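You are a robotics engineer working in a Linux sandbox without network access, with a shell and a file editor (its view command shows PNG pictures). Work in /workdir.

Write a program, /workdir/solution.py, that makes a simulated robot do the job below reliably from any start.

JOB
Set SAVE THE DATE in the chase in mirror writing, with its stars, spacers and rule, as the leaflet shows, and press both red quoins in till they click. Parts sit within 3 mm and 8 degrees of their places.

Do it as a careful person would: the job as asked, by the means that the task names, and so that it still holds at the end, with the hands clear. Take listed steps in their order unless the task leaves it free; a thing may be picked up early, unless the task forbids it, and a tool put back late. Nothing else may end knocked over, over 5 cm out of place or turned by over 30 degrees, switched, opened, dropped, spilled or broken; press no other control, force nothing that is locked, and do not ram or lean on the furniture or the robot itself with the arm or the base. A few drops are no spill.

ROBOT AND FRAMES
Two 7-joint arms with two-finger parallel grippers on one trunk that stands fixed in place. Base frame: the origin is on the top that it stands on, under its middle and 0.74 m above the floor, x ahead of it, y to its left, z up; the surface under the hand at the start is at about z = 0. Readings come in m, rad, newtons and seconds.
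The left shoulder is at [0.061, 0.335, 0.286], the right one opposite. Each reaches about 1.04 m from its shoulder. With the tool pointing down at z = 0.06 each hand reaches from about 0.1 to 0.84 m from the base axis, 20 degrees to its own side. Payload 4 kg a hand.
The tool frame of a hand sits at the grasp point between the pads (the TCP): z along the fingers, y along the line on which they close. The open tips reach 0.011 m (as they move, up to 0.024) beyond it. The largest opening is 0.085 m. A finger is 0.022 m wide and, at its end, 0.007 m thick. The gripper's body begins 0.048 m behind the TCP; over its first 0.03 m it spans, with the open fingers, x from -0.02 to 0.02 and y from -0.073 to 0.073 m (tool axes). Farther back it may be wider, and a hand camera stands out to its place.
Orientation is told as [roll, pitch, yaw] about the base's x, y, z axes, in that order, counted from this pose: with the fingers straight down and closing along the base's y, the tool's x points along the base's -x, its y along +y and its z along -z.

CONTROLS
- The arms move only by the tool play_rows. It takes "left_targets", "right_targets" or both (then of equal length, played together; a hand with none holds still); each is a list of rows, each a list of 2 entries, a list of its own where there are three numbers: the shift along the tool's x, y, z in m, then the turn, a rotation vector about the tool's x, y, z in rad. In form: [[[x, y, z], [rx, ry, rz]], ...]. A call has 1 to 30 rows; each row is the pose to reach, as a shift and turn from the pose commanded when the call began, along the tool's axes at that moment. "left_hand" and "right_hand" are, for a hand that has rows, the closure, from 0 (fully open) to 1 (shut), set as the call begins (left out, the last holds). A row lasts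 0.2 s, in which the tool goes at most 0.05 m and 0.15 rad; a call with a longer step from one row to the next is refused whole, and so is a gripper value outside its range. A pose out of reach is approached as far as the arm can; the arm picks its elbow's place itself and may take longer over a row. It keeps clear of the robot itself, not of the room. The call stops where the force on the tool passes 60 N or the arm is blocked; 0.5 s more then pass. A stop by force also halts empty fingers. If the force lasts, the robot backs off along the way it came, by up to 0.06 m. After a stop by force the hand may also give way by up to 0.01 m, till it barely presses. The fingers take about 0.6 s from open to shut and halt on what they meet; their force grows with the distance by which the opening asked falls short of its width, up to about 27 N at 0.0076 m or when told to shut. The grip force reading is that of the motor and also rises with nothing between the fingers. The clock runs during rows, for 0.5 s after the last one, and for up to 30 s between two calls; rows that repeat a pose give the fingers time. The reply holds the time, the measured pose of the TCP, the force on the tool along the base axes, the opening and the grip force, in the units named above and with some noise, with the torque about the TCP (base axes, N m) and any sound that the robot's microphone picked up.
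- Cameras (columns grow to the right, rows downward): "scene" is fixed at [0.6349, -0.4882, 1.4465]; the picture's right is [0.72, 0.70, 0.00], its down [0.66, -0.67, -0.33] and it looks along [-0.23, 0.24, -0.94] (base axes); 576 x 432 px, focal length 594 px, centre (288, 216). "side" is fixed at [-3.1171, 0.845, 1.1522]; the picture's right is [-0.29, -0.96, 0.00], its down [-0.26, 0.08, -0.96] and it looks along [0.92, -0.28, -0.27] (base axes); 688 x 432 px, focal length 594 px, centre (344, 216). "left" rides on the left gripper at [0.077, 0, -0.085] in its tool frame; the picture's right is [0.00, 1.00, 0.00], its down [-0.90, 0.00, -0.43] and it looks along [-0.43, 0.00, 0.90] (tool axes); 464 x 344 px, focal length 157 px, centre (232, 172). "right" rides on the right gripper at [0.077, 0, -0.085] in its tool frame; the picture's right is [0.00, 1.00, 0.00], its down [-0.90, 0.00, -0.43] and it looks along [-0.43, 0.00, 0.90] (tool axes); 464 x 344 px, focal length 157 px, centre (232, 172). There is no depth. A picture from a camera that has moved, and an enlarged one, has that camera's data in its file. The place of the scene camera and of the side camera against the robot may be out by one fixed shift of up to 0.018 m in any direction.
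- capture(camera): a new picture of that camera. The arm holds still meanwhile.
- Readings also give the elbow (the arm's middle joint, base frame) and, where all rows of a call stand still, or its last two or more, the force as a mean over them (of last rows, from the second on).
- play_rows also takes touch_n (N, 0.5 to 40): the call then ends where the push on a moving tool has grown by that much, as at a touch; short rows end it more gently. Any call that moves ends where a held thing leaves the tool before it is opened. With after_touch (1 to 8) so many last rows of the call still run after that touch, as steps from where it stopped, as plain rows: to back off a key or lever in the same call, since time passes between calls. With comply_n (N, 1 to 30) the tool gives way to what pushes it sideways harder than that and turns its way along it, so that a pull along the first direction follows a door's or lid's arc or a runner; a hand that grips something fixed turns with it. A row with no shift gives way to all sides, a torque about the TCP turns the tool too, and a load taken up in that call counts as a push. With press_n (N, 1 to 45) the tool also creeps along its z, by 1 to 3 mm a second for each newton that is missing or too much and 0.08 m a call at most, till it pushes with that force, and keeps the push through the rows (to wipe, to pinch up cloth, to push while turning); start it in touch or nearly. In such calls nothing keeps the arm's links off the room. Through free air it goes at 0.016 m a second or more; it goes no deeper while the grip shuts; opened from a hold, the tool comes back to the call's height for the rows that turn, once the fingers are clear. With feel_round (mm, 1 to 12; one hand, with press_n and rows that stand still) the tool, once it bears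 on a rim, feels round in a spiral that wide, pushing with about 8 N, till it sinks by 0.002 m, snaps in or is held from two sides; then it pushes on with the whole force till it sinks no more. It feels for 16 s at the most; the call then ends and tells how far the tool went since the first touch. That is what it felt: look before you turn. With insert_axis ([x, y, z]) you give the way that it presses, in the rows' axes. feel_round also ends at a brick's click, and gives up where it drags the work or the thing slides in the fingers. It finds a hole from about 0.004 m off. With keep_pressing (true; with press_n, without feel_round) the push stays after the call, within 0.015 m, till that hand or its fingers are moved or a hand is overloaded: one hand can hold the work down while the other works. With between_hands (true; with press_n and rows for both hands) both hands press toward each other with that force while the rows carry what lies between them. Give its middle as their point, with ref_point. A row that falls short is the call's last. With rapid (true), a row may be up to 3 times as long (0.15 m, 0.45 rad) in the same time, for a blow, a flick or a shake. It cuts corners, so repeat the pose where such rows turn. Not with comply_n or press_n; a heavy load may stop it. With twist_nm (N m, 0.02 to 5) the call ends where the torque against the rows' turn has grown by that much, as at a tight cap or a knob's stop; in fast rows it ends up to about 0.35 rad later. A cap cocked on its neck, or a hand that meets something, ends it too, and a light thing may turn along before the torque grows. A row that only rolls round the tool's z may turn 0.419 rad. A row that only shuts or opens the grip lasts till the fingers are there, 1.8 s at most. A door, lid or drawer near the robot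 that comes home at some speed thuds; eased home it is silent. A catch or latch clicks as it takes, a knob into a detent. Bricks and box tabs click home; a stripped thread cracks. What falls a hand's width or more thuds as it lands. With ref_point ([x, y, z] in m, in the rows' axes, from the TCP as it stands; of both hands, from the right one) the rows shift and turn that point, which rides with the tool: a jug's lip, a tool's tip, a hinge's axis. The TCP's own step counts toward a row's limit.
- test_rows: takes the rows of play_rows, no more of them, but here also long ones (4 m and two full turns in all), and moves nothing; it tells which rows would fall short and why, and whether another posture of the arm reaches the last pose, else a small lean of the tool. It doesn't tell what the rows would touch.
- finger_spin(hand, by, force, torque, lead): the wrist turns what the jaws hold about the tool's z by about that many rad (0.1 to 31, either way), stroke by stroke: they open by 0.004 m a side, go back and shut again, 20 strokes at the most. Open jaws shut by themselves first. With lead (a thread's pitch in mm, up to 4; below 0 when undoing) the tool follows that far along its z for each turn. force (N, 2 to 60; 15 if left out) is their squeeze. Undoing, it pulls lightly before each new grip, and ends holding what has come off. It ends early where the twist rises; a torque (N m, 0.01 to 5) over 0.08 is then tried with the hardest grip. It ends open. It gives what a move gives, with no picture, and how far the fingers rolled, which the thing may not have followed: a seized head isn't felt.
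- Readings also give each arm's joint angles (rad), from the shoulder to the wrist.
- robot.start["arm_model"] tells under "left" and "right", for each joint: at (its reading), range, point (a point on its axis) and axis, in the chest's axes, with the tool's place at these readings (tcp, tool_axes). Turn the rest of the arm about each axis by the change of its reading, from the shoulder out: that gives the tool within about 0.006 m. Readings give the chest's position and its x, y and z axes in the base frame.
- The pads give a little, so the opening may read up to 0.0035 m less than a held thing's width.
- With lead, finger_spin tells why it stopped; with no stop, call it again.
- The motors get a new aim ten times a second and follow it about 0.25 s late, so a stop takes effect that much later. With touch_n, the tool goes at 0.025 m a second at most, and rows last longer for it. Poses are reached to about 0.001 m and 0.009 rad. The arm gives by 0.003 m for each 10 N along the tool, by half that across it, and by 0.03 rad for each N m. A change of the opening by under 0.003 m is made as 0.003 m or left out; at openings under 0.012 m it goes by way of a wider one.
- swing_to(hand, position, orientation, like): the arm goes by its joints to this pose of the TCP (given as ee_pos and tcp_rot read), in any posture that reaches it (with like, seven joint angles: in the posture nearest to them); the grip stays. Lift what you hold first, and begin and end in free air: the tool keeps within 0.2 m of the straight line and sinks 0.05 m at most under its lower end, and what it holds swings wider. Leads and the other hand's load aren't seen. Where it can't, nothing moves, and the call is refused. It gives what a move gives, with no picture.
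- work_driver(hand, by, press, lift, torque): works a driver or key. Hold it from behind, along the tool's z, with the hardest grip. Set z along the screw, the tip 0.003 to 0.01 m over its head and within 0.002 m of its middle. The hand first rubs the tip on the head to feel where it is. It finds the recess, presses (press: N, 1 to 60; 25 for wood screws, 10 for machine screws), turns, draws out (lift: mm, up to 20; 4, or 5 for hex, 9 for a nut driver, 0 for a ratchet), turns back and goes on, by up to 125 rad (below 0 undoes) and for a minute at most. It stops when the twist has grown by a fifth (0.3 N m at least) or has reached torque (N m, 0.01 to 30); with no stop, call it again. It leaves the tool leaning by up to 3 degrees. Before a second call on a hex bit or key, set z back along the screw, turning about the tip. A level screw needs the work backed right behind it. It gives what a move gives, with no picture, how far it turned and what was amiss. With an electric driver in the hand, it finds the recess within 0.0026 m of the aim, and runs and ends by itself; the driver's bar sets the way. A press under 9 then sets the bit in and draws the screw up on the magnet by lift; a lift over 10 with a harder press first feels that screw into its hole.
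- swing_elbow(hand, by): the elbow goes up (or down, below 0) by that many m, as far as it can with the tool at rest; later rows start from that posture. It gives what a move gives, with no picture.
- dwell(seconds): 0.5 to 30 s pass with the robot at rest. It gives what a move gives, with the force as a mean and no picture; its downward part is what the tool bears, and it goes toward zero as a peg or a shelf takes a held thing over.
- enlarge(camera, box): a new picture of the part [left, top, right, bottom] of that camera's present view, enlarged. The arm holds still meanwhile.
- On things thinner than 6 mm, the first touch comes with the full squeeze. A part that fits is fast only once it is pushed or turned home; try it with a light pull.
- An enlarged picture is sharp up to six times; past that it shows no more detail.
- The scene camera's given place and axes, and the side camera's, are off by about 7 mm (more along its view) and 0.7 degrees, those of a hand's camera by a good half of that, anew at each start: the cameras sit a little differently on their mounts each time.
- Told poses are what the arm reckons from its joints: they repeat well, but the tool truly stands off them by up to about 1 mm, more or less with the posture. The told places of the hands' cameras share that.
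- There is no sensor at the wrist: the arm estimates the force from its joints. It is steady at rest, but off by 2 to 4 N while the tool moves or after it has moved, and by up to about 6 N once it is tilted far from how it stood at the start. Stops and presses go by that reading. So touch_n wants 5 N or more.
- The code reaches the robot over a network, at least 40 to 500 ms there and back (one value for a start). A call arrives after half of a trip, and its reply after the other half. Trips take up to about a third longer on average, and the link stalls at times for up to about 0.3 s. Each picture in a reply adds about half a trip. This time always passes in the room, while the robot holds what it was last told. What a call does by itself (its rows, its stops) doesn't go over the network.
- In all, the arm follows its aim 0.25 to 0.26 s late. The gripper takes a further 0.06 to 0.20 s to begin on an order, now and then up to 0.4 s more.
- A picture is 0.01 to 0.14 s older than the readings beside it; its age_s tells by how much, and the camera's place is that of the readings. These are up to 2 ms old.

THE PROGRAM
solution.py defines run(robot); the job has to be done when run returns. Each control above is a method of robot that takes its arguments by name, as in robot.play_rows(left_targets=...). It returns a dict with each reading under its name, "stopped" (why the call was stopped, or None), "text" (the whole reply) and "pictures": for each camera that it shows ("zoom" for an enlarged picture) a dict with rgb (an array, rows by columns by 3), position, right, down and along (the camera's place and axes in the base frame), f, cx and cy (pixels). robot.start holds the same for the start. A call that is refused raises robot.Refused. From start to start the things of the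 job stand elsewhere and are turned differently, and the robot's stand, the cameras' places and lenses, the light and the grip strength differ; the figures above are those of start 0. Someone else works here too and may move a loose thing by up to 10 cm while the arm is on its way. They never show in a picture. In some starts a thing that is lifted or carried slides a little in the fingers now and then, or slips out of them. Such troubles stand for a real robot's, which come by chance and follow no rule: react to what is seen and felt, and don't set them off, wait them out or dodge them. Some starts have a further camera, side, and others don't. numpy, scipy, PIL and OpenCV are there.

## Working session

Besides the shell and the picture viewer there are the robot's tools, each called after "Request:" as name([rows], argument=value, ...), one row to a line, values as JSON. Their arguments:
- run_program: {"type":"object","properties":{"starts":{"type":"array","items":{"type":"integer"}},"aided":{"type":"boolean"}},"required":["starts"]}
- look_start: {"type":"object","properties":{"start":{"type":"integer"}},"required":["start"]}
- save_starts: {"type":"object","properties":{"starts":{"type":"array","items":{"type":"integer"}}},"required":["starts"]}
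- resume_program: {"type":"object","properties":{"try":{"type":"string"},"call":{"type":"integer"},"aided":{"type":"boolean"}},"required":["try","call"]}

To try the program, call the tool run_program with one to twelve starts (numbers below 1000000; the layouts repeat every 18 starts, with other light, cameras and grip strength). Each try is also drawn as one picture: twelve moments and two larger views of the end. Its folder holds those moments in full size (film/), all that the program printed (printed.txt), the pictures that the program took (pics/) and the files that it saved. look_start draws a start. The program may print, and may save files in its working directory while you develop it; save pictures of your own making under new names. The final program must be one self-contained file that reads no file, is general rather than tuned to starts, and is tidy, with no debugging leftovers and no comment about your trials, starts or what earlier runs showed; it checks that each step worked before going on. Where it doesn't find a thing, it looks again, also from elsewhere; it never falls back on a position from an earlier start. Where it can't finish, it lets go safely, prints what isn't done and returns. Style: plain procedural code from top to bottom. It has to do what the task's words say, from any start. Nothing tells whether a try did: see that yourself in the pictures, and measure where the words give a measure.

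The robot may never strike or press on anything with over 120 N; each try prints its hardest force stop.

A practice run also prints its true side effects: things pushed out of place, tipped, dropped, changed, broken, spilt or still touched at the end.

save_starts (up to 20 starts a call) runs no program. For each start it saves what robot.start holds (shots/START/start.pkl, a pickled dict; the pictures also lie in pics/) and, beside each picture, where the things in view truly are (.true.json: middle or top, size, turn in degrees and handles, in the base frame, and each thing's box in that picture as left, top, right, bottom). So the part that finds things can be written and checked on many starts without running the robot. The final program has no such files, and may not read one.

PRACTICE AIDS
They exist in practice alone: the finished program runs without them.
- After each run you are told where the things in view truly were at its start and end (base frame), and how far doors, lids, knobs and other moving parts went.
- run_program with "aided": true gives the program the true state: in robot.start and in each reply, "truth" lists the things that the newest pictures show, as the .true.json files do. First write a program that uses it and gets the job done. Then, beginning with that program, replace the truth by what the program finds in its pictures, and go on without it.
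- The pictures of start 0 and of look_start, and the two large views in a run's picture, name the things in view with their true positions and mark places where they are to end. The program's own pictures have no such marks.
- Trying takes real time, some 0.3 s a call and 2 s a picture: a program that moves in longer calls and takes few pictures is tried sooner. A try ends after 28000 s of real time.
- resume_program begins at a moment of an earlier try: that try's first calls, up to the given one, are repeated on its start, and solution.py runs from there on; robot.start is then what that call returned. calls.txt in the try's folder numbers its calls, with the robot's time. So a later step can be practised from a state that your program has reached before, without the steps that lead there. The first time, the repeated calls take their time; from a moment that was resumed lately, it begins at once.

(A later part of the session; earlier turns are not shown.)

View /workdir/v/a.png

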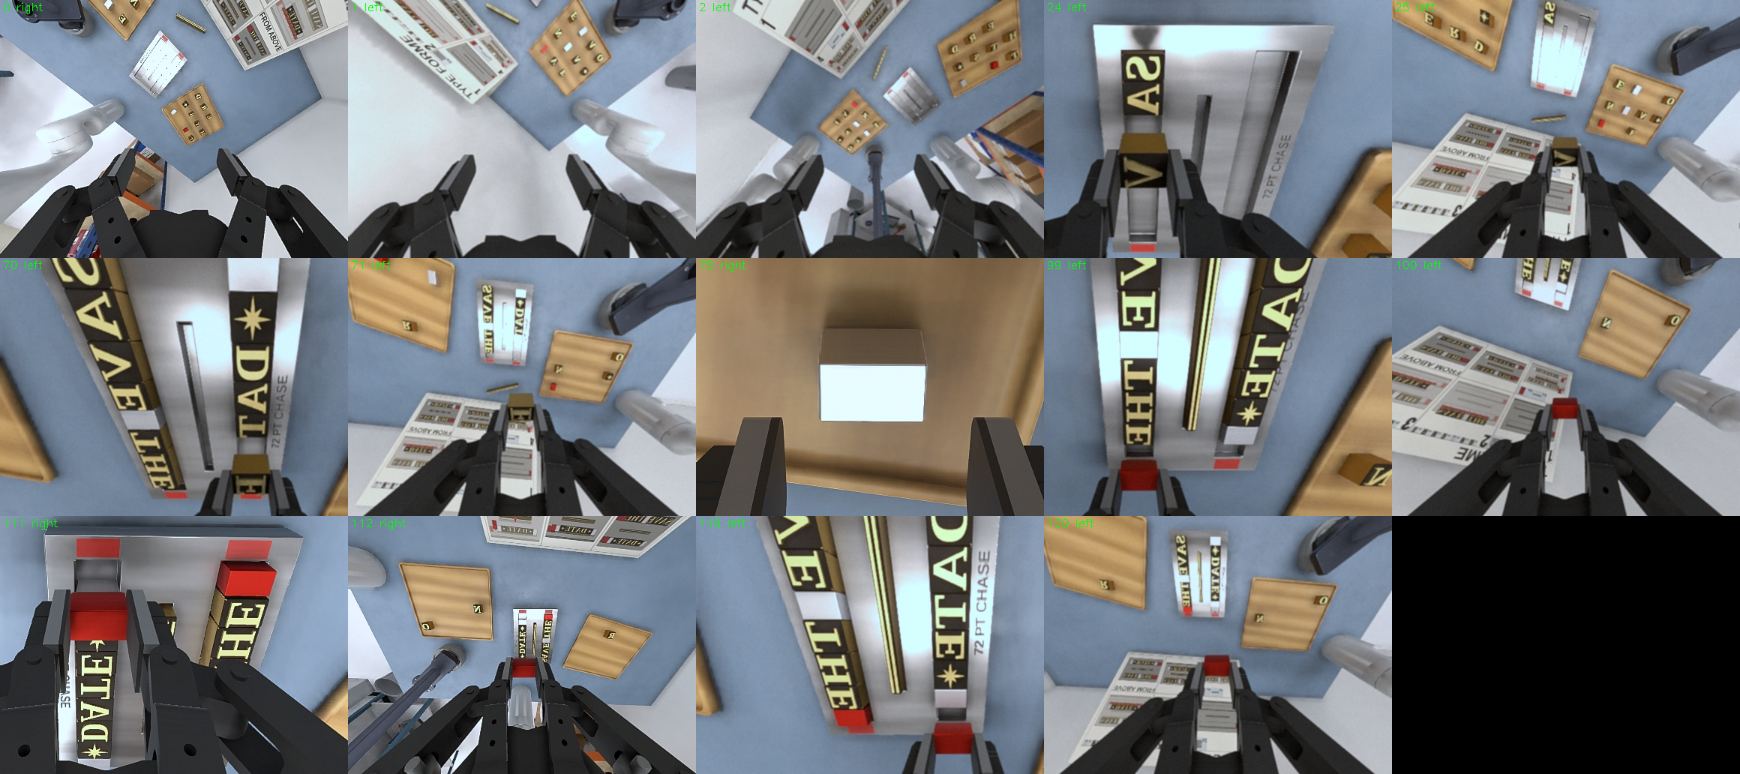

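```bash
cd /workdir && md5sum solution.py && wc -l solution.py src/*.py && cat src/a_head.py src/b_see.py
```

```text
81510744b39b1f332db2726bf4bc1003  solution.py
  1946 solution.py
   157 src/a_head.py
   378 src/b_see.py
   176 src/b_tell.py
    83 src/c_reach.py
   471 src/d_move.py
   272 src/e_plan.py
   412 src/f_job.py
  3895 total
"""Sets SAVE THE DATE in the chase, lays the rule and presses both quoins in.

Lengths are in metres and poses are 4 x 4 matrices. The frame of a part lies in the middle of
the top of its body, with x along the row, y toward the head of the letter and z up. The frame
of the chase lies in the middle of its top, with the red marks toward -x.

Everything is found with the hands' cameras. Each part is looked at before it is taken, in the
fingers, and in its place. One that has slipped or been moved is searched for, stood upright on a
free spot if need be, and taken afresh.
"""
import math
import re
from contextlib import suppress
from functools import lru_cache
from itertools import product
from types import SimpleNamespace

import cv2
import numpy as np
from scipy import ndimage
from scipy.optimize import least_squares
from scipy.spatial.transform import Rotation

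# The forme as the leaflet shows it: each row from its closed end to its red mark.
ROWS = ((0.042, ("S", "A", "V", "E", "spacer", "T", "H", "E")),
        (-0.042, ("spacer", "star", "D", "A", "T", "E", "star", "spacer")))

# The parts: along the row, across it, and the heights of the body and of the raised face.
WIDTH = {"S": 0.0158, "A": 0.0227, "V": 0.0232, "E": 0.0197, "T": 0.0208, "H": 0.0238,
         "D": 0.0213, "R": 0.0230, "N": 0.0223, "O": 0.0221, "star": 0.0226,
         "spacer": 0.0160, "quoin": 0.0160, "rule": 0.1200}
DEPTH = dict.fromkeys(WIDTH, 0.0254) | {"rule": 0.0080}
BODY = 0.0205
RELIEF = 0.0025
RULE_STRIPES = 0.117
QUOIN_TAPER, QUOIN_SOLE = 0.0065, 0.009
PLAIN = ("spacer", "quoin", "rule")
SYMMETRIC = ("H", "O", "star") + PLAIN

# Outlines of the raised faces as seen from above, in tenths of a millimetre.
GLYPHS = {
@@GLYPHS@@    "rule": "-585,8 585,8 585,28 -585,28 / -585,-28 585,-28 585,-8 -585,-8",
}

# The chase, the trays and the table.
CHASE_SIZE = (0.210, 0.144)
CHASE_TOP = 0.018
CHASE_BEVEL = 0.0013
CHANNEL_FLOOR = 0.008
CHANNEL_END = 0.0898
RED_MARK = (-0.0973, 0.0113, 0.0239)  # x, length, width
CHANNELS = ((0.042, 0.1796, 0.027), (-0.042, 0.1796, 0.027), (0.0, 0.122, 0.010))  # y, length, width
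TRAY_FLOOR = 0.005
TRAY_RIM, RIM_WIDTH = 0.011, 0.009
TABLE_COLOUR = np.array([0.74, 0.86, 1.0])

# The robot.
SIDE = {"left": 1, "right": -1}
SHOULDER = {hand: np.array([0.06, 0.33 * side, 0.286]) for hand, side in SIDE.items()}
COLUMNS = ((0.06, 0.33, 0.07), (0.06, -0.33, 0.07), (-0.03, 0.0, 0.04))  # arm bases and mast: x, y, radius
UPPER_ARM, FOREARM, WRIST_TO_TCP = 0.421, 0.3145, 0.3095
NEAREST_WRIST, FARTHEST_WRIST = 0.243, 0.712
CAMERA = np.array([0.077, 0.0, -0.085])
TIP = 0.0243  # how far the nearly shut fingertips reach beyond the TCP
PAD = 0.011  # half the width of a finger
FULL_OPENING = 0.085
DOWN = np.diag([-1.0, 1.0, -1.0, 1.0])
BITE = 0.008  # how far below the top of a part the fingertips take hold
FINGER_SLACK = 0.005  # the gap between a part and each opened finger
CARRY_HEIGHT = 0.045
SWING_HEIGHT = 0.14  # the lowest at which the arm may go by its joints
HALF_TURN = np.diag([-1.0, -1.0, 1.0, 1.0])


class Mishap(Exception):
    """A step did not work out and has to be tried afresh."""


class Stuck(Exception):
    """The job cannot go on."""


# ---------------------------------------------------------------------------------- geometry

def pose(position=(0, 0, 0), yaw=0.0, pitch=0.0, roll=0.0):
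    (cy, cp, cr), (sy, sp, sr) = ([f(a) for a in (yaw, pitch, roll)] for f in (math.cos, math.sin))
    return np.array([[cy * cp, cy * sp * sr - sy * cr, cy * sp * cr + sy * sr, position[0]],
                     [sy * cp, sy * sp * sr + cy * cr, sy * sp * cr - cy * sr, position[1]],
                     [-sp, cp * sr, cp * cr, position[2]],
                     [0, 0, 0, 1]])


def tool_pose(position, yaw=0.0, pitch=0.0, roll=0.0):
    """A pose of the tool, with the angles counted as the robot does, from pointing down."""
    return pose(position, yaw, pitch, roll) @ DOWN


def angles(tool):
    """The yaw, pitch and roll of a tool pose."""
    matrix = tool @ DOWN
    x, y, z = matrix[2, :3]
    return heading(matrix), math.atan2(-x, math.hypot(y, z)), math.atan2(y, z)


def straightened(tool):
    """The tool pose with no more than a slight lean."""
    yaw, pitch, _ = angles(tool)
    return tool_pose(tool[:3, 3], yaw, np.clip(pitch, -0.35, 0.35))


def joined(rotation, position=(0, 0, 0)):
    return np.r_[np.c_[rotation, position], [[0, 0, 0, 1]]]


def twisted(matrix, change):
    """The pose after a shift and a rotation vector, both along its own axes."""
    return matrix @ joined(cv2.Rodrigues(np.array(change[3:6], float))[0], change[:3])


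def raised(matrix, height):
    return pose((0, 0, height)) @ matrix


def apply(matrix, points):
    return np.asarray(points) @ matrix[:3, :3].T + matrix[:3, 3]


def heading(matrix):
    return np.arctan2(matrix[1, 0], matrix[0, 0])


def wrap(angle):
    return (angle + np.pi) % (2 * np.pi) - np.pi


def apart(a, b):
    """The distance of two poses over the table."""
    return np.linalg.norm(a[:2, 3] - b[:2, 3])


def size_of(kind):
    return np.array([WIDTH[kind], DEPTH[kind], BODY + RELIEF * (kind in GLYPHS)])


def rectangle(width, depth, x=0.0, y=0.0):
    return np.array([[-1, -1], [1, -1], [1, 1], [-1, 1]]) * [width / 2, depth / 2] + [x, y]


def corners(place, width, depth):
    """The corners of a rectangle about a pose."""
    return apply(place, np.c_[rectangle(width, depth), np.zeros(4)])


def disc(radius):
    return cv2.getStructuringElement(cv2.MORPH_ELLIPSE, (2 * radius + 1, 2 * radius + 1))


# ---------------------------------------------------------------------------------- pictures

def make_view(picture, mount, gains):
    """A picture with the pose of its camera, corrected by mount, and its colours balanced."""
    u, _, v = np.linalg.svd(np.stack([picture[k] for k in ("right", "down", "along")], axis=1))
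    told = joined(u @ v, picture["position"])
    return SimpleNamespace(told=told, pose=told @ mount, f=picture["f"], shades={},
                           centre=np.array([picture["cx"], picture["cy"]]) - 0.5,
                           rgb=(picture["rgb"] * gains).astype(np.float32))


def project(view, points):
    """The pixels at which a view shows points of the base frame."""
    local = (np.asarray(points) - view.pose[:3, 3]) @ view.pose[:3, :3]
    return view.centre + view.f * local[..., :2] / np.maximum(local[..., 2:], 1e-3)


def sample(image, pixels, outside=np.nan):
    pixels = np.clip(pixels, -10, 5000).astype(np.float32)
    return cv2.remap(image, pixels[..., 0], pixels[..., 1], cv2.INTER_LINEAR,
                     borderMode=cv2.BORDER_CONSTANT, borderValue=(outside,) * 3)


def grid(frame, columns, rows, pitch):
    """The points of a plan about a frame: columns go along its x, rows against its y."""
    j, i = np.meshgrid(np.arange(columns) - (columns - 1) / 2, np.arange(rows) - (rows - 1) / 2)
    return apply(frame, np.stack([j, -i, 0 * j], axis=-1) * pitch)


def shade_of(rgb, name):
    """A grey picture in which the named surface is brighter than what surrounds it."""
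    r, g, b = np.moveaxis(rgb, -1, 0)
    if name == "gold":
        return g * g / 255
    if name == "face":
        return -16 * np.sqrt(r)
    if name == "spacer":
        return np.minimum(r, b) - 0.5 * np.abs(r - b)
    if name == "quoin":
        return np.maximum(r - 1.5 * g, 0)
    if name == "mark":
        return r - g
    return -2 * np.abs(b - r)


def shade(view, name):
    if name not in view.shades:
        view.shades[name] = cv2.GaussianBlur(shade_of(view.rgb, name), (0, 0), 0.7)
    return view.shades[name]


def surfaces(rgb):
    """Masks of what has the colour of the table, of wood and of bare metal."""
    r, g, b = np.moveaxis(rgb, -1, 0)
    blue = (b - r) / (b + r + 1)
    wood = (blue < -0.18) & (g > 0.55 * r) & (g < 0.87 * r)
    return (blue > 0.1) & (b > 30), wood, np.abs(blue) < 0.08


def colour_gains(view):
    """The gains that give the table its true colour."""
    points = grid(pose((0.3, 0, 0)), 50, 100, 0.008)
    colours = sample(view.rgb, project(view, points)).reshape(-1, 3)
    colours = colours[colours.min(axis=1) > 40]
    blue = colours[:, 2] / colours[:, 0]
    gains = TABLE_COLOUR / np.median(colours[blue > np.percentile(blue, 70)], axis=0)
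    return gains / gains.mean()


# ------------------------------------------------------------------------------ edge fitting

def glyph(kind):
    return [np.array([corner.split(",") for corner in loop.split()], float) / 1e4
            for loop in GLYPHS[kind].split("/")]


def edges(name, loops, z, spacing):
    """Points with their tangents along outlines that have the named surface on their left."""
    points, tangents = [], []
    for loop in loops:
        for a, b in zip(loop, np.roll(loop, -1, axis=0)):
            length = np.linalg.norm(b - a)
            count = max(int(length / spacing), int(length > 0.0012))
            for share in (np.arange(count) + 1) / (count + 1):
                points.append([*(a + share * (b - a)), z])
                tangents.append([*((b - a) / length), 0])
    return name, np.array(points), np.array(tangents)


@lru_cache(None)
def outline(kind):
    """The edges by which a thing is fitted to a picture, in its own frame."""
    if kind == "chase":
        marks = [rectangle(*RED_MARK[1:], RED_MARK[0], y) for y, _ in ROWS]
        return [edges("metal", [rectangle(*CHASE_SIZE)], -CHASE_BEVEL, 0.002),
                edges("mark", marks, 0, 0.002)]
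    if kind == "rule":
        ends = [np.array([loop[k], loop[k + 1]]) for loop in glyph(kind) for k in (1, -1)]
        name, points, tangents = edges("gold", ends, RELIEF, 0.0003)
        outward = points[:, 0] * tangents[:, 1] > 0
        return [edges("gold", glyph(kind), RELIEF, 0.003), (name, points[outward], tangents[outward])]
    if kind in GLYPHS:
        face = rectangle(WIDTH[kind], DEPTH[kind])
        return [edges("gold", glyph(kind), RELIEF, 0.0008), edges("face", [face], 0, 0.002)]
    bevels = 0.0008 if kind == "spacer" else 0.0003
    return [edges(kind, [rectangle(WIDTH[kind] - bevels, DEPTH[kind] - bevels)], 0, 0.0008)]


def match_edges(view, kind, place, reach):
    """For each point of the outline in view, the best edge within reach of it in the picture."""
    found = []
    steps = np.linspace(-1, 1, 41)
    for name, points, tangents in outline(kind):
        placed = apply(place, points)
        pixels = project(view, placed)
        along = project(view, apply(place, points + 1e-4 * tangents)) - pixels
        normals = np.stack([-along[:, 1], along[:, 0]], axis=1)
        normals /= np.linalg.norm(normals, axis=1, keepdims=True) + 1e-12
        scale = np.linalg.norm(placed - view.pose[:3, 3], axis=1) / view.f
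        span = np.maximum(reach / scale, 1.5)
        line = pixels[:, None] + (span[:, None] * steps)[..., None] * normals[:, None]
        fall = (sample(shade(view, name), line - 0.6 * normals[:, None])
                - sample(shade(view, name), line + 0.6 * normals[:, None]))
        seen = np.isfinite(fall).all(axis=1)
        fall = np.nan_to_num(fall)
        best = np.argmax(fall * (1 - 0.4 * steps ** 2), axis=1)
        rows = np.arange(len(best))
        strength = fall[rows, best]
        near = np.abs(steps - steps[best, None]) * span[:, None] < 1.0
        weight = np.maximum(fall - 0.6 * strength[:, None], 0) * near + 1e-9
        offset = span * (weight @ steps) / weight.sum(axis=1)
        typical = np.percentile(strength[seen], 75) if seen.any() else 0
        good = (strength > max(5, 0.2 * typical)) & (best > 0) & (best < len(steps) - 1)
        found.append([x[seen] for x in (points, pixels + offset[:, None] * normals, normals, scale, good)])
    return [np.concatenate(column) for column in zip(*found)]


def fit(view, kind, place, free=(0, 1, 5), reaches=(0.002, 0.001, 0.0007)):
    """Moves a pose along the free ones of its six axes till its outline lies on the picture's
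    edges. Gives the pose and the share of the whole outline that was found there."""
    total = sum(len(points) for _, points, _ in outline(kind))
    axes = np.eye(6)[list(free)]
    for reach in reaches:
        points, targets, normals, scale, good = match_edges(view, kind, place, reach)
        if good.sum() < 12:
            return place, 0.0

        def misses(trial):
            return ((project(view, apply(trial, points)) - targets) * normals).sum(axis=1) * scale

        for _ in range(4):
            miss = misses(place)
            slopes = np.stack([(misses(twisted(place, 1e-5 * a)) - miss) / 1e-5 for a in axes], axis=1)
            weighted = slopes.T * good / (1 + (miss / (0.25 * reach)) ** 2)
            damping = np.diag(np.where(np.array(free) < 3, 1e-2, 1e-6))
            place = twisted(place, -np.linalg.solve(weighted @ slopes + damping, weighted @ miss) @ axes)
    close = np.abs(misses(place)) < np.maximum(0.0003, 0.5 * scale)
    return place, (good & close).sum() / total


# ---------------------------------------------------------------------------- finding things

# Plans are fine pictures of a few blocks from straight above; maps are coarse ones of the whole table.
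PLAN_PITCH = 0.0008
PATCH = 43
MAP_PITCH = 0.004
MAP_FRAME = pose((0.34, 0, 0))
MAP_POINTS = grid(MAP_FRAME, 221, 381, MAP_PITCH)


@lru_cache(None)
def templates(name):
    """Plan views of the tops of the parts with the named surface, in steps of five degrees."""
    kinds = [k for k in GLYPHS if k != "rule"] if name == "gold" else [name]
    labels, values, masks = [], [], []

    def drawn(loops, yaw):
        canvas = np.zeros((4 * PATCH, 4 * PATCH), np.float32)
        turned = [loop @ pose(yaw=yaw)[:2, :2].T * [1, -1] for loop in loops]
        scaled = [np.round(16 * (4 * loop / PLAN_PITCH + 2 * PATCH - 0.5)) for loop in turned]
        cv2.fillPoly(canvas, [loop.astype(np.int32) for loop in scaled], 1.0, shift=4)
        return cv2.resize(canvas, (PATCH, PATCH), interpolation=cv2.INTER_AREA)

    for kind in kinds:
        rim = 0.0 if kind in GLYPHS else 0.006
        loops = glyph(kind) if kind in GLYPHS else [rectangle(WIDTH[kind], DEPTH[kind])]
        for yaw in np.radians(np.arange(0, 180 if kind in SYMMETRIC else 360, 5)):
            mask = drawn([rectangle(WIDTH[kind] + rim, DEPTH[kind] + rim)], yaw).ravel() > 0.9
            value = cv2.GaussianBlur(drawn(loops, yaw), (0, 0), 0.7).ravel()
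            value = (value - value[mask].mean()) * mask
            labels.append((kind, yaw))
            values.append(value / np.linalg.norm(value))
            masks.append(mask)
    return labels, np.array(values, np.float32), np.array(masks, np.float32)


def recognise(view, name, point):
    """The part with the named surface whose top best matches the picture near a point."""
    labels, values, masks = templates(name)
    slack = 7
    points = grid(pose(point), PATCH + 2 * slack, PATCH + 2 * slack, PLAN_PITCH)
    plan = sample(shade(view, name), project(view, points), 0)
    windows = np.lib.stride_tricks.sliding_window_view(plan - plan.mean(), (PATCH, PATCH))
    windows = windows.reshape(-1, PATCH * PATCH)
    spread = (windows ** 2) @ masks.T - (windows @ masks.T) ** 2 / masks.sum(axis=1)
    scores = windows @ values.T / np.sqrt(np.maximum(spread, 0) + 9 * masks.sum(axis=1))
    window, best = np.unravel_index(np.argmax(scores), scores.shape)
    i, j = divmod(window, 2 * slack + 1)
    kind, yaw = labels[best]
    middle = points[i + PATCH // 2, j + PATCH // 2] - [0, 0, RELIEF * (kind in GLYPHS)]
    return kind, pose(middle, yaw), scores.max()


def on_chase(chase, point, margin=0.0):
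    local = apply(np.linalg.inv(chase), point)[..., :2]
    return np.all(np.abs(local) < np.array(CHASE_SIZE) / 2 + margin, axis=-1)


def ground_under(view, point):
    """The height of the tray or table that a part seen at this point stands on, or None."""
    turns = np.linspace(0, 2 * np.pi, 48, endpoint=False)
    ring = np.stack([np.cos(turns), np.sin(turns), 0 * turns], axis=1)
    around = np.array([[point[0], point[1], 0.012] + radius * ring for radius in (0.024, 0.030)])
    table, wood, _ = surfaces(sample(view.rgb, project(view, around)))
    if (table | wood).mean() < 0.25:
        return None
    return TRAY_FLOOR if wood.sum() > 1.3 * table.sum() else 0.0


def at_height(view, point, z):
    """The point at height z on the same line of sight."""
    eye = view.pose[:3, 3]
    return eye + (point - eye) * (z - eye[2]) / (point[2] - eye[2])


def find_blocks(view, middle, radius, chase, free=(0, 1, 5)):
    """The letters, stars, spacers and quoins that stand off the chase in a square about the middle."""
    size = 2 * int(radius / PLAN_PITCH) + PATCH
    points = grid(pose((middle[0], middle[1], TRAY_FLOOR + BODY)), size, size, PLAN_PITCH)
    plan = sample(cv2.GaussianBlur(view.rgb, (0, 0), 0.7), project(view, points))
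    if np.isnan(plan).all():
        return []
    r, g, b = np.moveaxis(plan, -1, 0)
    level = np.nanmedian(np.maximum(r, b))
    strokes = cv2.morphologyEx(np.log(np.nan_to_num(g, nan=level) + 10), cv2.MORPH_TOPHAT, disc(6))
    pale = (np.abs(b - r) < 0.09 * (b + r)) & (b > 0.5 * level)
    red = (r > 2 * g) & (r > 2 * b) & (r > 0.3 * level)
    evidence = {"gold": 12 * np.maximum(strokes - 0.3, 0) * (g > b), "spacer": pale,
                "quoin": red * np.nan_to_num(r) / np.percentile(r[red], 90) if red.any() else red}
    blocks = []
    for name, weight in evidence.items():
        smooth = cv2.GaussianBlur(weight.astype(np.float32), (0, 0), 8)
        wide = cv2.GaussianBlur(weight.astype(np.float32), (0, 0), 20)
        peaks = (smooth == ndimage.maximum_filter(smooth, 17)) & (smooth - wide > 0.12)
        for point in points[peaks]:
            ground = ground_under(view, point)
            if ground is None or on_chase(chase, point, 0.02 if name == "spacer" else 0.005):
                continue
            seen = at_height(view, point, ground + BODY + RELIEF * (name == "gold"))
            kind, place, likeness = recognise(view, name, seen)
            if likeness < 0.6:
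                continue
            turns = (0, np.pi / 2) if kind == "star" else (0, np.pi) if kind == "S" else (0,)
            found, support = max((fit(view, kind, place @ pose(yaw=turn), free) for turn in turns),
                                 key=lambda result: result[1])
            whole = np.isfinite(sample(view.rgb, project(view, [corners(found, *0.85 * size_of(kind)[:2])]))).all()
            if whole and support > (0.35 if likeness > 0.86 else 0.55):
                place = pose(at_height(view, found[:3, 3], ground + BODY), heading(found))
                blocks.append(SimpleNamespace(kind=kind, pose=place, score=likeness + support))
    blocks.sort(key=lambda block: -block.score)
    return [a for k, a in enumerate(blocks) if all(apart(a.pose, b.pose) > 0.013 for b in blocks[:k])]


def cells(plan, points):
    """The columns and rows of points in a map of the table, of any fineness."""
    size = np.array(plan.shape[::-1])
    pitch = MAP_PITCH * len(MAP_POINTS) / len(plan)
    local = (np.asarray(points)[..., :2] - MAP_FRAME[:2, 3]) * [1, -1] / pitch + (size - 1) / 2
    return np.clip(np.rint(local).astype(np.int32), 0, size - 1)


def look_up(plan, points):
    spots = cells(plan, points)
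    return plan[spots[..., 1], spots[..., 0]]


def map_view(view, z):
    return sample(view.rgb, project(view, MAP_POINTS + [0, 0, z]))


def find_trays(view):
    """The large patches of wood that have the table round them."""
    table, wood, _ = surfaces(map_view(view, TRAY_FLOOR))
    wood = cv2.morphologyEx(wood.astype(np.uint8), cv2.MORPH_OPEN, disc(1))
    labels, count = ndimage.label(ndimage.binary_fill_holes(cv2.morphologyEx(wood, cv2.MORPH_CLOSE, disc(3))))
    trays = []
    for patch in (labels == k + 1 for k in range(count)):
        border = cv2.dilate(patch.astype(np.uint8), disc(5)).astype(bool) & ~patch
        if patch.sum() * MAP_PITCH ** 2 > 0.015 and table[border].mean() > 0.3:
            trays.append(SimpleNamespace(middle=MAP_POINTS[patch].mean(axis=0), area=patch))
    return trays


def find_chase(view):
    """The pose of the chase from a view of most of it, or None."""
    plan = map_view(view, CHASE_TOP)
    table, wood, metal = surfaces(plan)
    evidence = metal.astype(np.float32) - (table | wood)
    redness = np.nan_to_num(np.clip((plan[..., 0] - plan[..., 1]) / (plan[..., 0] + 1) - 0.3, 0, 0.2)) * 5
    local = grid(np.eye(4), 81, 81, MAP_PITCH)
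    guesses = []
    for yaw in np.radians(np.arange(0, 360, 4)):
        x, y, _ = np.moveaxis(apply(pose(yaw=-yaw), local), -1, 0)
        beyond = np.maximum(np.abs(x) - CHASE_SIZE[0] / 2, np.abs(y) - CHASE_SIZE[1] / 2)
        body, border = (beyond < 0) & (beyond > -0.016), (beyond > 0) & (beyond < 0.016)
        marks = (np.abs(x - RED_MARK[0]) < 0.006) & (np.abs(np.abs(y) - ROWS[0][0]) < 0.012)
        score = (cv2.filter2D(evidence, -1, body / body.sum() - border / border.sum())
                 + cv2.filter2D(redness.astype(np.float32), -1, 0.6 * marks / marks.sum()))
        guesses.append((score.max(), yaw, MAP_POINTS.reshape(-1, 3)[np.argmax(score)]))
    score, yaw, middle = max(guesses, key=lambda guess: guess[0])
    if score < 1.0:
        return None
    place, _ = fit(view, "chase", pose(middle + [0, 0, CHASE_TOP], yaw), reaches=(0.008, 0.004, 0.002))
    turned = place @ pose(yaw=np.pi)
    marks = np.array([[[RED_MARK[0], y + side, 0] for y, _ in ROWS] for side in (-0.006, 0, 0.006)])
    red = [np.mean(sample(shade(view, "mark"), project(view, apply(p, marks)), 0)) for p in (place, turned)]
    if abs(red[0] - red[1]) < 15:
        return None
    return place if red[0] > red[1] else turned


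def shows_chase(view, place):
    """Whether the view has metal just inside this outline of the chase and table just outside."""
    _, points, tangents = outline("chase")[0]
    inward = 0.003 * np.cross([0, 0, 1], tangents)
    pixels = project(view, apply(place, [points + inward, points - inward]))
    r, _, b = np.moveaxis(sample(cv2.GaussianBlur(view.rgb, (0, 0), 0.7), pixels), -1, 0)
    inside, outside = (b - r) / (b + r + 1)
    edge = (outside - inside > 0.06) & (np.abs(inside) < 0.1)
    ends = np.abs(tangents[:, 1]) > 0.5
    return edge[ends].sum() >= 16 and edge[~ends].sum() >= 80 and (inside > 0.1).sum() < 8


def find_rule(view, middle=(0.32, 0.0), size=(0.6, 1.3)):
    """The rough pose of the rule: the brass bar that has the blue table on both sides."""
    pitch = 0.002
    points = grid(pose((*middle, BODY + RELIEF)), int(size[0] / pitch), int(size[1] / pitch), pitch)
    plan = sample(view.rgb, project(view, points))
    r, g, b = np.moveaxis(plan, -1, 0)
    table, wood, _ = surfaces(plan)
    trays = cv2.morphologyEx(wood.astype(np.uint8), cv2.MORPH_CLOSE, disc(9))
    trays = cv2.dilate(cv2.morphologyEx(trays, cv2.MORPH_OPEN, disc(14)), disc(6)) > 0
    brass = (g - b > 0.08 * (g + b)) & (g > 0.7 * r) & ~trays
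    labels, count = ndimage.label(cv2.dilate(brass.astype(np.uint8), disc(1)))
    bars = []
    for k in np.flatnonzero(np.bincount(labels[brass], minlength=count + 1) > 60):
        patch = (labels == k) & brass
        spots = points[patch][:, :2]
        centre = np.average(spots, axis=0, weights=g[patch] ** 4)
        axes = np.linalg.svd(spots - spots.mean(axis=0), full_matrices=False)[2]
        length, width = np.ptp(spots @ axes.T, axis=0)
        border = (cv2.dilate(patch.astype(np.uint8), disc(7)) > cv2.dilate(patch.astype(np.uint8), disc(3)))
        if 0.09 < length < 0.15 and width < 0.04 and table[border].mean() > 0.4:
            bars.append((table[border].mean(), pose((*centre, BODY), np.arctan2(axes[0, 1], axes[0, 0]))))
    return max(bars, key=lambda bar: bar[0])[1] if bars else None


def fit_rule(view, place, free=(0, 1, 5)):
    """Fits the rule from a rough pose: first across it, then by the end that is nearer the camera."""
    place, _ = fit(view, "rule", place, (1, 5), (0.0015, 0.001))
    near = np.sign(apply(np.linalg.inv(place), view.pose[:3, 3])[0])
    shifts = np.arange(-0.03, 0.03, 0.0002)
    stripes = [[(near * (RULE_STRIPES / 2 + shift), y, RELIEF) for shift in shifts] for y in (-0.0018, 0.0018)]
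    profile = sample(shade(view, "gold"), project(view, apply(place, stripes))).mean(axis=0)
    fall = np.nan_to_num(-ndimage.gaussian_filter1d(profile, 3, order=1))
    return fit(view, "rule", place @ pose((near * shifts[np.argmax(fall)], 0, 0)), free, (0.001, 0.0007))
```

```bash
cd /workdir && cat dev/t32.py; ls; ls dev; ls -d */ 
```

```text
import sys,glob,os,json; sys.path.insert(0,'dev')
from sol import *
from vw import montage
d='runs/030_start90'
ps=sorted(glob.glob(d+'/pics/*.png'),key=lambda p:int(os.path.basename(p).split('_')[0]))[4:]
def pic(k):
    j=json.load(open(ps[k][:-3]+'json')); j['rgb']=cv2.imread(ps[k])[...,::-1]; return j
print([os.path.basename(p) for p in ps[:3]])
G={}
for k in (0,1):
    G[ps[k].split('_')[-1][:-4]]=colour_gains(make_view(pic(k),np.eye(4),1))
print(G)
chase=pose((0.281,-0.154,0.018),np.radians(-132))
ims=[]
for k in (0,1,2,24,25,70,71,79,99,100,111,112,119,120):
    p=pic(k)
    hand=ps[k].split('_')[-1][:-4]
    if hand=='zoom': hand='right' if k==79 else ps[k+1].split('_')[-1][:-4]
    v=make_view(p,np.eye(4),G[hand])
    t,w,m=surfaces(v.rgb)
    r,g,b=np.moveaxis(v.rgb,-1,0); blue=(b-r)/(b+r+1)
    pts=grid(chase,20,1,0.008); pts=np.concatenate([grid(chase@pose((0,y,0)),20,1,0.008) for y in(-0.065,-0.017,0.017,0.065)])
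    val=sample(blue,project(v,pts))
    print(k,hand,'table',np.round(np.median(blue[t]),3),'metal',np.round(np.nanpercentile(val,[10,50,90]),3) if np.isfinite(val).any() else None, 'find', None if 'zoom' in ps[k] else find_chase(v) is not None)
    im=np.ascontiguousarray(v.rgb[...,::-1].clip(0,255).astype(np.uint8)); cv2.putText(im,f'{k} {hand}',(3,14),0,0.5,(0,255,0),1); ims.append(cv2.resize(im,(348,258)))
montage(ims,5)
dev
pics
runs
shots
solution.py
src
src_v1
start0
v
ba1.py
ba2.py
base.py
build.py
cases
cases.py
col.py
dr.py
dr2.py
dr3.py
dr4.py
dr5.py
dr6.py
dr7.py
e30.py
e31.py
e32.py
ed.py
ends.py
ends2.py
ev.py
found.pkl
geo.py
glyph.py
glyphs.pkl
glyphs.txt
log.py
m1.py
m2.py
m3.py
ml.py
mont.py
outl.py
plans.py
reach.py
replay.py
room.py
short.py
sol.py
src_022
t1.py
t10.py
t11.py
t12.py
t13.py
t2.py
t20.py
t3.py
t30.py
t31.py
t32.py
t4.py
t5.py
t6.py
t7.py
t8.py
t9.py
truth.py
vw.py
x1.npy
x2.npy
x_drop.py
x_drop2.py
x_drop3.py
x_limit.py
x_q1.py
x_quick.py
dev/
pics/
runs/
shots/
src/
src_v1/
start0/
v/
```

```bash
cd /workdir && cat src/b_tell.py src/c_reach.py
```

```text
# ------------------------------------------------------------------- parts that lie any way up

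EDGE_BINS = 12
LIKELY, CERTAIN = 0.6, 0.73  # scores of a pose
CUBE_TURNS = Rotation.create_group("O").as_matrix()


@lru_cache(None)
def solid(kind):
    """The body of a part as a prism: its vertices about its centre, its edges as pairs of vertices,
    its faces with the top first, and the mixes of vertices that give points on edges and faces."""
    x, y, z = WIDTH[kind] / 2, DEPTH[kind] / 2, BODY / 2
    half = [(x, z), (x, QUOIN_TAPER - z), (QUOIN_SOLE / 2, -z)] if kind == "quoin" else [(x, z), (x, -z)]
    profile = [(-x, z)] + half + [(-a, b) for a, b in half[:0:-1]]
    n = len(profile)
    vertices = np.array([(a, side, b) for side in (-y, y) for a, b in profile])
    faces = [[k, (k + 1) % n, (k + 1) % n + n, k + n] for k in range(n)]
    faces += [[*range(n)][::-1], [*range(n, 2 * n)]]
    normals = np.array([np.cross(*np.diff(vertices[face[:3]], axis=0)) for face in faces])
    normals /= np.linalg.norm(normals, axis=1, keepdims=True)
    pairs = np.array(sorted({(min(pair), max(pair)) for face in faces for pair in zip(face, np.roll(face, 1))}))
    borders = np.array([[a in face and b in face for a, b in pairs] for face in faces], np.float32)
    for edge in np.flatnonzero(np.linalg.norm(borders.T @ normals, axis=1) > 1.9):
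        # A blunt edge shows only in outline, when just one of its faces is in view.
        borders[borders[:, edge].argmax(), edge] = -1
    unit = np.eye(2 * n, dtype=np.float32)
    shares = np.linspace(0.12, 0.88, 4, dtype=np.float32)[:, None]
    return SimpleNamespace(
        vertices=vertices, normals=normals, pairs=pairs, borders=borders,
        offsets=np.array([normal @ vertices[face[0]] for normal, face in zip(normals, faces)]),
        on_edges=np.array([shares * unit[a] + (1 - shares) * unit[b] for a, b in pairs]),
        on_faces=np.array([0.45 * unit[face].mean(axis=0) + 0.55 * unit[face[:2] + face[-2:]] for face in faces]))


def clues(view, kind, slack):
    """Maps of a view, blurred by some slack: its edges in each direction, then how well each
    point would pass for the top of a part of the kind, and for any other face of it."""
    scale = view.f / (1.2 * view.pose[2, 3])
    rgb = cv2.GaussianBlur(view.rgb, (0, 0), 0.8)
    across, down = (cv2.Sobel(np.log(rgb + 20), -1, *order, scale=1 / 8) for order in ((1, 0), (0, 1)))
    slopes = np.array([np.abs(math.cos(turn) * down - math.sin(turn) * across).max(axis=2)
                       for turn in np.arange(EDGE_BINS) * np.pi / EDGE_BINS])
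    steepest = slopes.max(axis=0)
    ridge = np.maximum(steepest - 0.85 * cv2.GaussianBlur(steepest, (0, 0), 2.5) - 0.5 * np.median(steepest), 0)
    strength = ridge / np.hypot(cv2.dilate(ridge, disc(2)), 0.012)
    r, g, b = np.moveaxis(rgb, -1, 0)
    yellow = (g - b) / (g + b + 1)
    if kind == "quoin":
        colour = (r > 1.7 * g) & (g < 1.5 * b + 8)
    elif kind == "spacer":
        colour = (np.abs(yellow) < 0.06) + 0.5 * ((yellow >= 0.06) & (yellow < 0.18))
    else:
        colour = np.clip((yellow - 0.08) / 0.12, 0, 1) * (g > 0.45 * r)
    top = side = colour - cv2.dilate(strength, disc(1))
    if kind in GLYPHS:
        top = cv2.dilate(np.clip(steepest / 0.15, 0, 1) * (yellow > 0.05), disc(round(0.003 * scale)))
    maps = [cv2.dilate(strength * (slope / (steepest + 1e-6)) ** 6, disc(int(slack * scale))) for slope in slopes]
    return np.array([cv2.GaussianBlur(each.astype(np.float32), (0, 0), max(slack * scale, 0.7))
                     for each in maps + [top, side]])


def agreement(views, maps, kind, turns, centres):
    """How well bodies at many poses agree with the views."""
    body = solid(kind)
    total = 0
    for view, layers in zip(views, maps):
        size = np.array(layers.shape[:0:-1])
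        pixels = project(view, body.vertices @ turns.transpose(0, 2, 1) + centres[:, None]).astype(np.float32)
        eyes = np.einsum("nij,ni->nj", turns, view.pose[:3, 3] - centres)
        frontal = np.maximum(eyes @ body.normals.T - body.offsets, 0) / np.linalg.norm(eyes, axis=1, keepdims=True)

        def mean(weights, mixes, layer):
            u, v = (np.rint(pixels[..., k] @ mixes.reshape(-1, mixes.shape[2]).T).astype(int) for k in (0, 1))
            values = layers[np.repeat(layer, 4, axis=-1), np.clip(v, 0, size[1] - 1), np.clip(u, 0, size[0] - 1)]
            values *= (u >= 0) & (v >= 0) & (u < size[0]) & (v < size[1])
            return (values * np.repeat(weights, 4, axis=1)).sum(axis=1) / (4 * weights.sum(axis=1))

        spans = pixels[:, body.pairs[:, 1]] - pixels[:, body.pairs[:, 0]]
        bins = np.rint(np.arctan2(spans[..., 1], spans[..., 0]) * EDGE_BINS / np.pi).astype(int) % EDGE_BINS
        lengths = np.linalg.norm(spans, axis=2) ** 0.5 * np.abs((frontal > 0) @ body.borders).clip(0, 1)
        total += (mean(lengths, body.on_edges, bins)
                  + 0.5 * mean(frontal, body.on_faces, EDGE_BINS + (np.arange(len(body.normals)) > 0)))
    return total / len(views)


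@lru_cache(None)
def ink(kind):
    """Points on the raised face of a part, about its centre, and how far each is inked above the mean."""
    spots = np.array(list(product(np.linspace(-0.46, 0.46, 12), repeat=2))) * size_of(kind)[:2]
    inked = sum(np.array([cv2.pointPolygonTest(loop.astype(np.float32), spot, False) > 0 for spot in spots])
                for loop in glyph(kind)) % 2
    return np.c_[spots, np.full(len(spots), BODY / 2 + RELIEF)], (inked - inked.mean()) / inked.std()


def legibility(views, kind, turns, centres):
    """For many poses: above zero if the views that face the top show the letter there, below if not."""
    points, inked = ink(kind)
    points = points @ turns.transpose(0, 2, 1) + centres[:, None]
    total = 0
    for view in views:
        eyes = view.pose[:3, 3] - centres
        frontal = (turns[:, :, 2] * eyes).sum(axis=1) / np.linalg.norm(eyes, axis=1)
        shades = np.log(sample(view.rgb[..., 1], project(view, points)) + 10)
        match = shades @ inked / len(inked) / np.hypot(shades.std(axis=1), 0.1)
        total += np.nan_to_num(match - 0.25) * frontal.clip(0)
    return total / len(views)


def settled(body, place, heights):
    """The pose of a body's centre, made level if it is nearly so, and lifted out of the ground."""
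    up = place[2, :3]
    level = twisted(place, [0, 0, 0, *np.cross(np.eye(3)[np.abs(up).argmax()] * np.sign(up), up)])
    if np.abs(apply(level, body.vertices) - apply(place, body.vertices)).max() < 0.0015:
        place = level
    points = apply(place, body.vertices)
    return raised(place, np.clip((look_up(heights, points) - points[:, 2]).max(), 0, 0.002))


def find_body(views, kind, middle, heights, hunches):
    """The pose of a part near a point, whichever way it lies, and how well it fits the views.
    Some hunches and many random poses are tried, and the best of them are bettered in ever smaller steps."""
    body, random = solid(kind), np.random.default_rng(0)
    probes = np.r_[body.vertices, body.vertices[body.pairs].mean(axis=1), body.normals * 0.003]
    reach = np.linalg.norm(np.cross(np.eye(3), body.vertices[0]), axis=1)

    def scores(turns, centres):
        points = probes @ turns.transpose(0, 2, 1) + centres[:, None]
        sunk = (look_up(heights, points) - points[..., 2]).max(axis=1)
        read = legibility(views, kind, turns, centres) if kind in GLYPHS and slack < 0.002 else 0
        tilt = np.arccos(np.abs(turns[:, 2]).max(axis=1).clip(0.98, 1))
        return agreement(views, maps, kind, turns, centres) + 0.7 * read - 0.15 * tilt - 80 * (sunk - 0.002).clip(0)

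    def best(turns, centres, count):
        batches = [slice(k, k + 5000) for k in range(0, len(turns), 5000)]
        values = np.concatenate([scores(turns[batch], centres[batch]) for batch in batches])
        chosen = np.argsort(-values)[:count]
        return turns[chosen], centres[chosen], values[chosen]

    def spun(count, spread):
        return Rotation.from_rotvec(random.normal(size=(count, 3)) * spread).as_matrix()

    maps = [clues(view, kind, 0.002) for view in views]
    points = random.uniform([-0.1, -0.1, 0.003], [0.1, 0.1, 0.065], (32000, 1, 3)) + [*middle[:2], 0]
    odds = (points[:, 0, 2] > look_up(heights, points[:, 0])).astype(float)
    for view, layers in zip(views, maps):
        edginess, likeness = (cv2.GaussianBlur(part.max(axis=0), (0, 0), 5).clip(0, 1) + 0.1
                              for part in np.split(layers, [EDGE_BINS]))
        odds *= sample(edginess * likeness, project(view, points), 0.2)[:, 0] ** 0.7
    count = 100000
    centres = random.choice(points[:, 0], count, p=odds / odds.sum()) + random.normal(0, 0.002, (count, 3))
    tilts = random.choice([0.03, 0.4], (count, 1))
    turns = spun(count, [0, 0, 9]) @ spun(count, tilts) @ random.choice(CUBE_TURNS, count)
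    passes = (0.002, 0, 1200, 6), (0.002, 0, 200, 8), (0.001, 20, 60, 8), (0.0004, 3, 24, 12)
    for slack, relabel, keep, rounds in passes:
        if relabel:
            # The bodies are nearly cubes, so the best ones are tried with each face as the top.
            turns = np.array([*(turns[:relabel, None] @ CUBE_TURNS).reshape(-1, 3, 3),
                              *(each[:3, :3] for each in hunches)])
            centres = np.array([*np.repeat(centres[:relabel], len(CUBE_TURNS), axis=0),
                                *(apply(each, (0, 0, -BODY / 2)) for each in hunches)])
            maps = [clues(view, kind, slack) for view in views]
        turns, centres, values = best(turns, centres, keep)
        brood = max(8, 3000 // keep)
        for _ in range(rounds):
            steps = random.choice([0.4 * slack, slack, 0.003], (keep * brood, 1))
            tried = (np.repeat(turns, brood, axis=0) @ spun(keep * brood, steps / reach),
                     np.repeat(centres, brood, axis=0) + random.normal(size=(keep * brood, 3)) * steps * 0.7)
            results = scores(*tried)
            winners = results.reshape(keep, brood).argmax(axis=1) + brood * np.arange(keep)
            gain = results[winners] > values
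            turns[gain], centres[gain], values[gain] = (each[winners[gain]] for each in (*tried, results))
        turns, centres, values = best(turns, centres, keep)
    turn = turns[0] * [1, -1, -1] if kind == "spacer" and turns[0, 2, 2] < 0 else turns[0]
    return settled(body, joined(turn, centres[0]), heights) @ pose((0, 0, BODY / 2)), values[0]


# ------------------------------------------------------------------------------------- reach

def wrist_offset(hand, tool):
    return tool[:3, 3] - WRIST_TO_TCP * tool[:3, 2] - SHOULDER[hand]


def posture(hand, tool):
    """The joint angles that put a hand at a pose with the elbow up, or as near as they can."""
    x, y, z = wrist_offset(hand, tool)
    bend = (x * x + y * y + z * z - UPPER_ARM ** 2 - FOREARM ** 2) / (2 * UPPER_ARM * FOREARM)
    elbow = math.acos(min(max(bend, -1), 1))
    azimuth = math.atan2(y, x)
    shoulder = (math.atan2(math.hypot(x, y), z)
                - math.atan2(FOREARM * math.sin(elbow), UPPER_ARM + FOREARM * math.cos(elbow)))
    rest = pose(yaw=azimuth, pitch=shoulder + elbow)[:3, :3].T @ tool[:3, :3] * [-1, -1, 1]
    side = SIDE[hand]
    return [-side * azimuth, shoulder, 0.0, elbow, side * math.atan2(rest[1, 2], rest[0, 2]),
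            math.acos(min(max(rest[2, 2], -1), 1)), side * math.atan2(rest[2, 1], -rest[2, 0])]


def twist(hand, tool):
    """How far the camera is turned from pointing away from the arm's own base."""
    x, y, _ = tool[:3, 3] - SHOULDER[hand]
    return wrap(angles(tool)[0] + np.pi - math.atan2(y, x))


def facing(hand, position, turn, pitch=0.0, roll=0.0):
    """The tool pose at a position that has the given twist."""
    x, y, _ = np.array(position) - SHOULDER[hand]
    return tool_pose(position, math.atan2(y, x) + turn - np.pi, pitch, roll)


def leeway(tool):
    """How far the hand, its camera and the wrist are from the robot's own columns, and from getting behind them."""
    points = apply(tool, [(0, 0, 0), CAMERA, (0, 0, -WRIST_TO_TCP)]).tolist()
    gaps = [math.hypot(x - a, y - b) - girth - radius
            for (x, y, _), girth in zip(points, (0.06, 0.04, 0.065)) for a, b, radius in COLUMNS]
    return min(*gaps, points[2][0] + 0.06)


def strain(hand, tool):
    """How awkward a pose is for an arm: zero with room to spare, infinite where it cannot be held."""
    span = np.linalg.norm(wrist_offset(hand, tool))
    if not NEAREST_WRIST < span < FARTHEST_WRIST:
        return np.inf
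    joints = posture(hand, tool)
    roll = max(abs(joints[6]), abs(twist(hand, tool)))
    gap = leeway(tool)
    if roll > 2.8 or joints[5] > 1.95 or abs(joints[4]) > 2.2 or gap < 0:
        return np.inf
    return (2 * max(roll - 1.8, 0) ** 2 + 20 * max(span - 0.66, 0) + 30 * max(0.26 - span, 0)
            + 3 * max(1 - gap / 0.05, 0) ** 2 + 20 * max(-joints[0] - 0.7, 0))


def within_reach(hand, tool, margin=-0.004):
    """The pose, moved toward or away from the arm's base as far as its reach demands."""
    offset = wrist_offset(hand, tool)
    radius = np.linalg.norm(offset[:2])
    near, far = (math.sqrt(max(span ** 2 - offset[2] ** 2, 0.2 ** 2))
                 for span in (NEAREST_WRIST + margin, FARTHEST_WRIST - margin))
    return pose([*offset[:2] * (np.clip(radius, near, far) / radius - 1), 0]) @ tool


def glide(hand, start, goal, step):
    """Poses in steps from start to goal, turning the way that keeps the last joint in range."""
    ends = np.array([[*tool[:3, 3], twist(hand, tool), *angles(tool)[1:]] for tool in (start, goal)])
    count = 1
    while True:
        poses = [within_reach(hand, facing(hand, between[:3], *between[3:]))
                 for between in np.linspace(*ends, count + 1)[1:-1]] + [goal]
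        rows = np.array([row(a, b) for a, b in zip([start] + poses, poses)])
        excess = (np.linalg.norm(rows, axis=2) / [step, 0.135]).max()
        if excess <= 1 or count > 200:
            return poses
        count = max(count + 1, int(count * excess))


def row(start, goal):
    """The shift and the turn that lead from one pose to another, along the axes of the first."""
    change = np.linalg.inv(start) @ goal
    return [change[:3, 3].tolist(), Rotation.from_matrix(change[:3, :3]).as_rotvec().tolist()]
```

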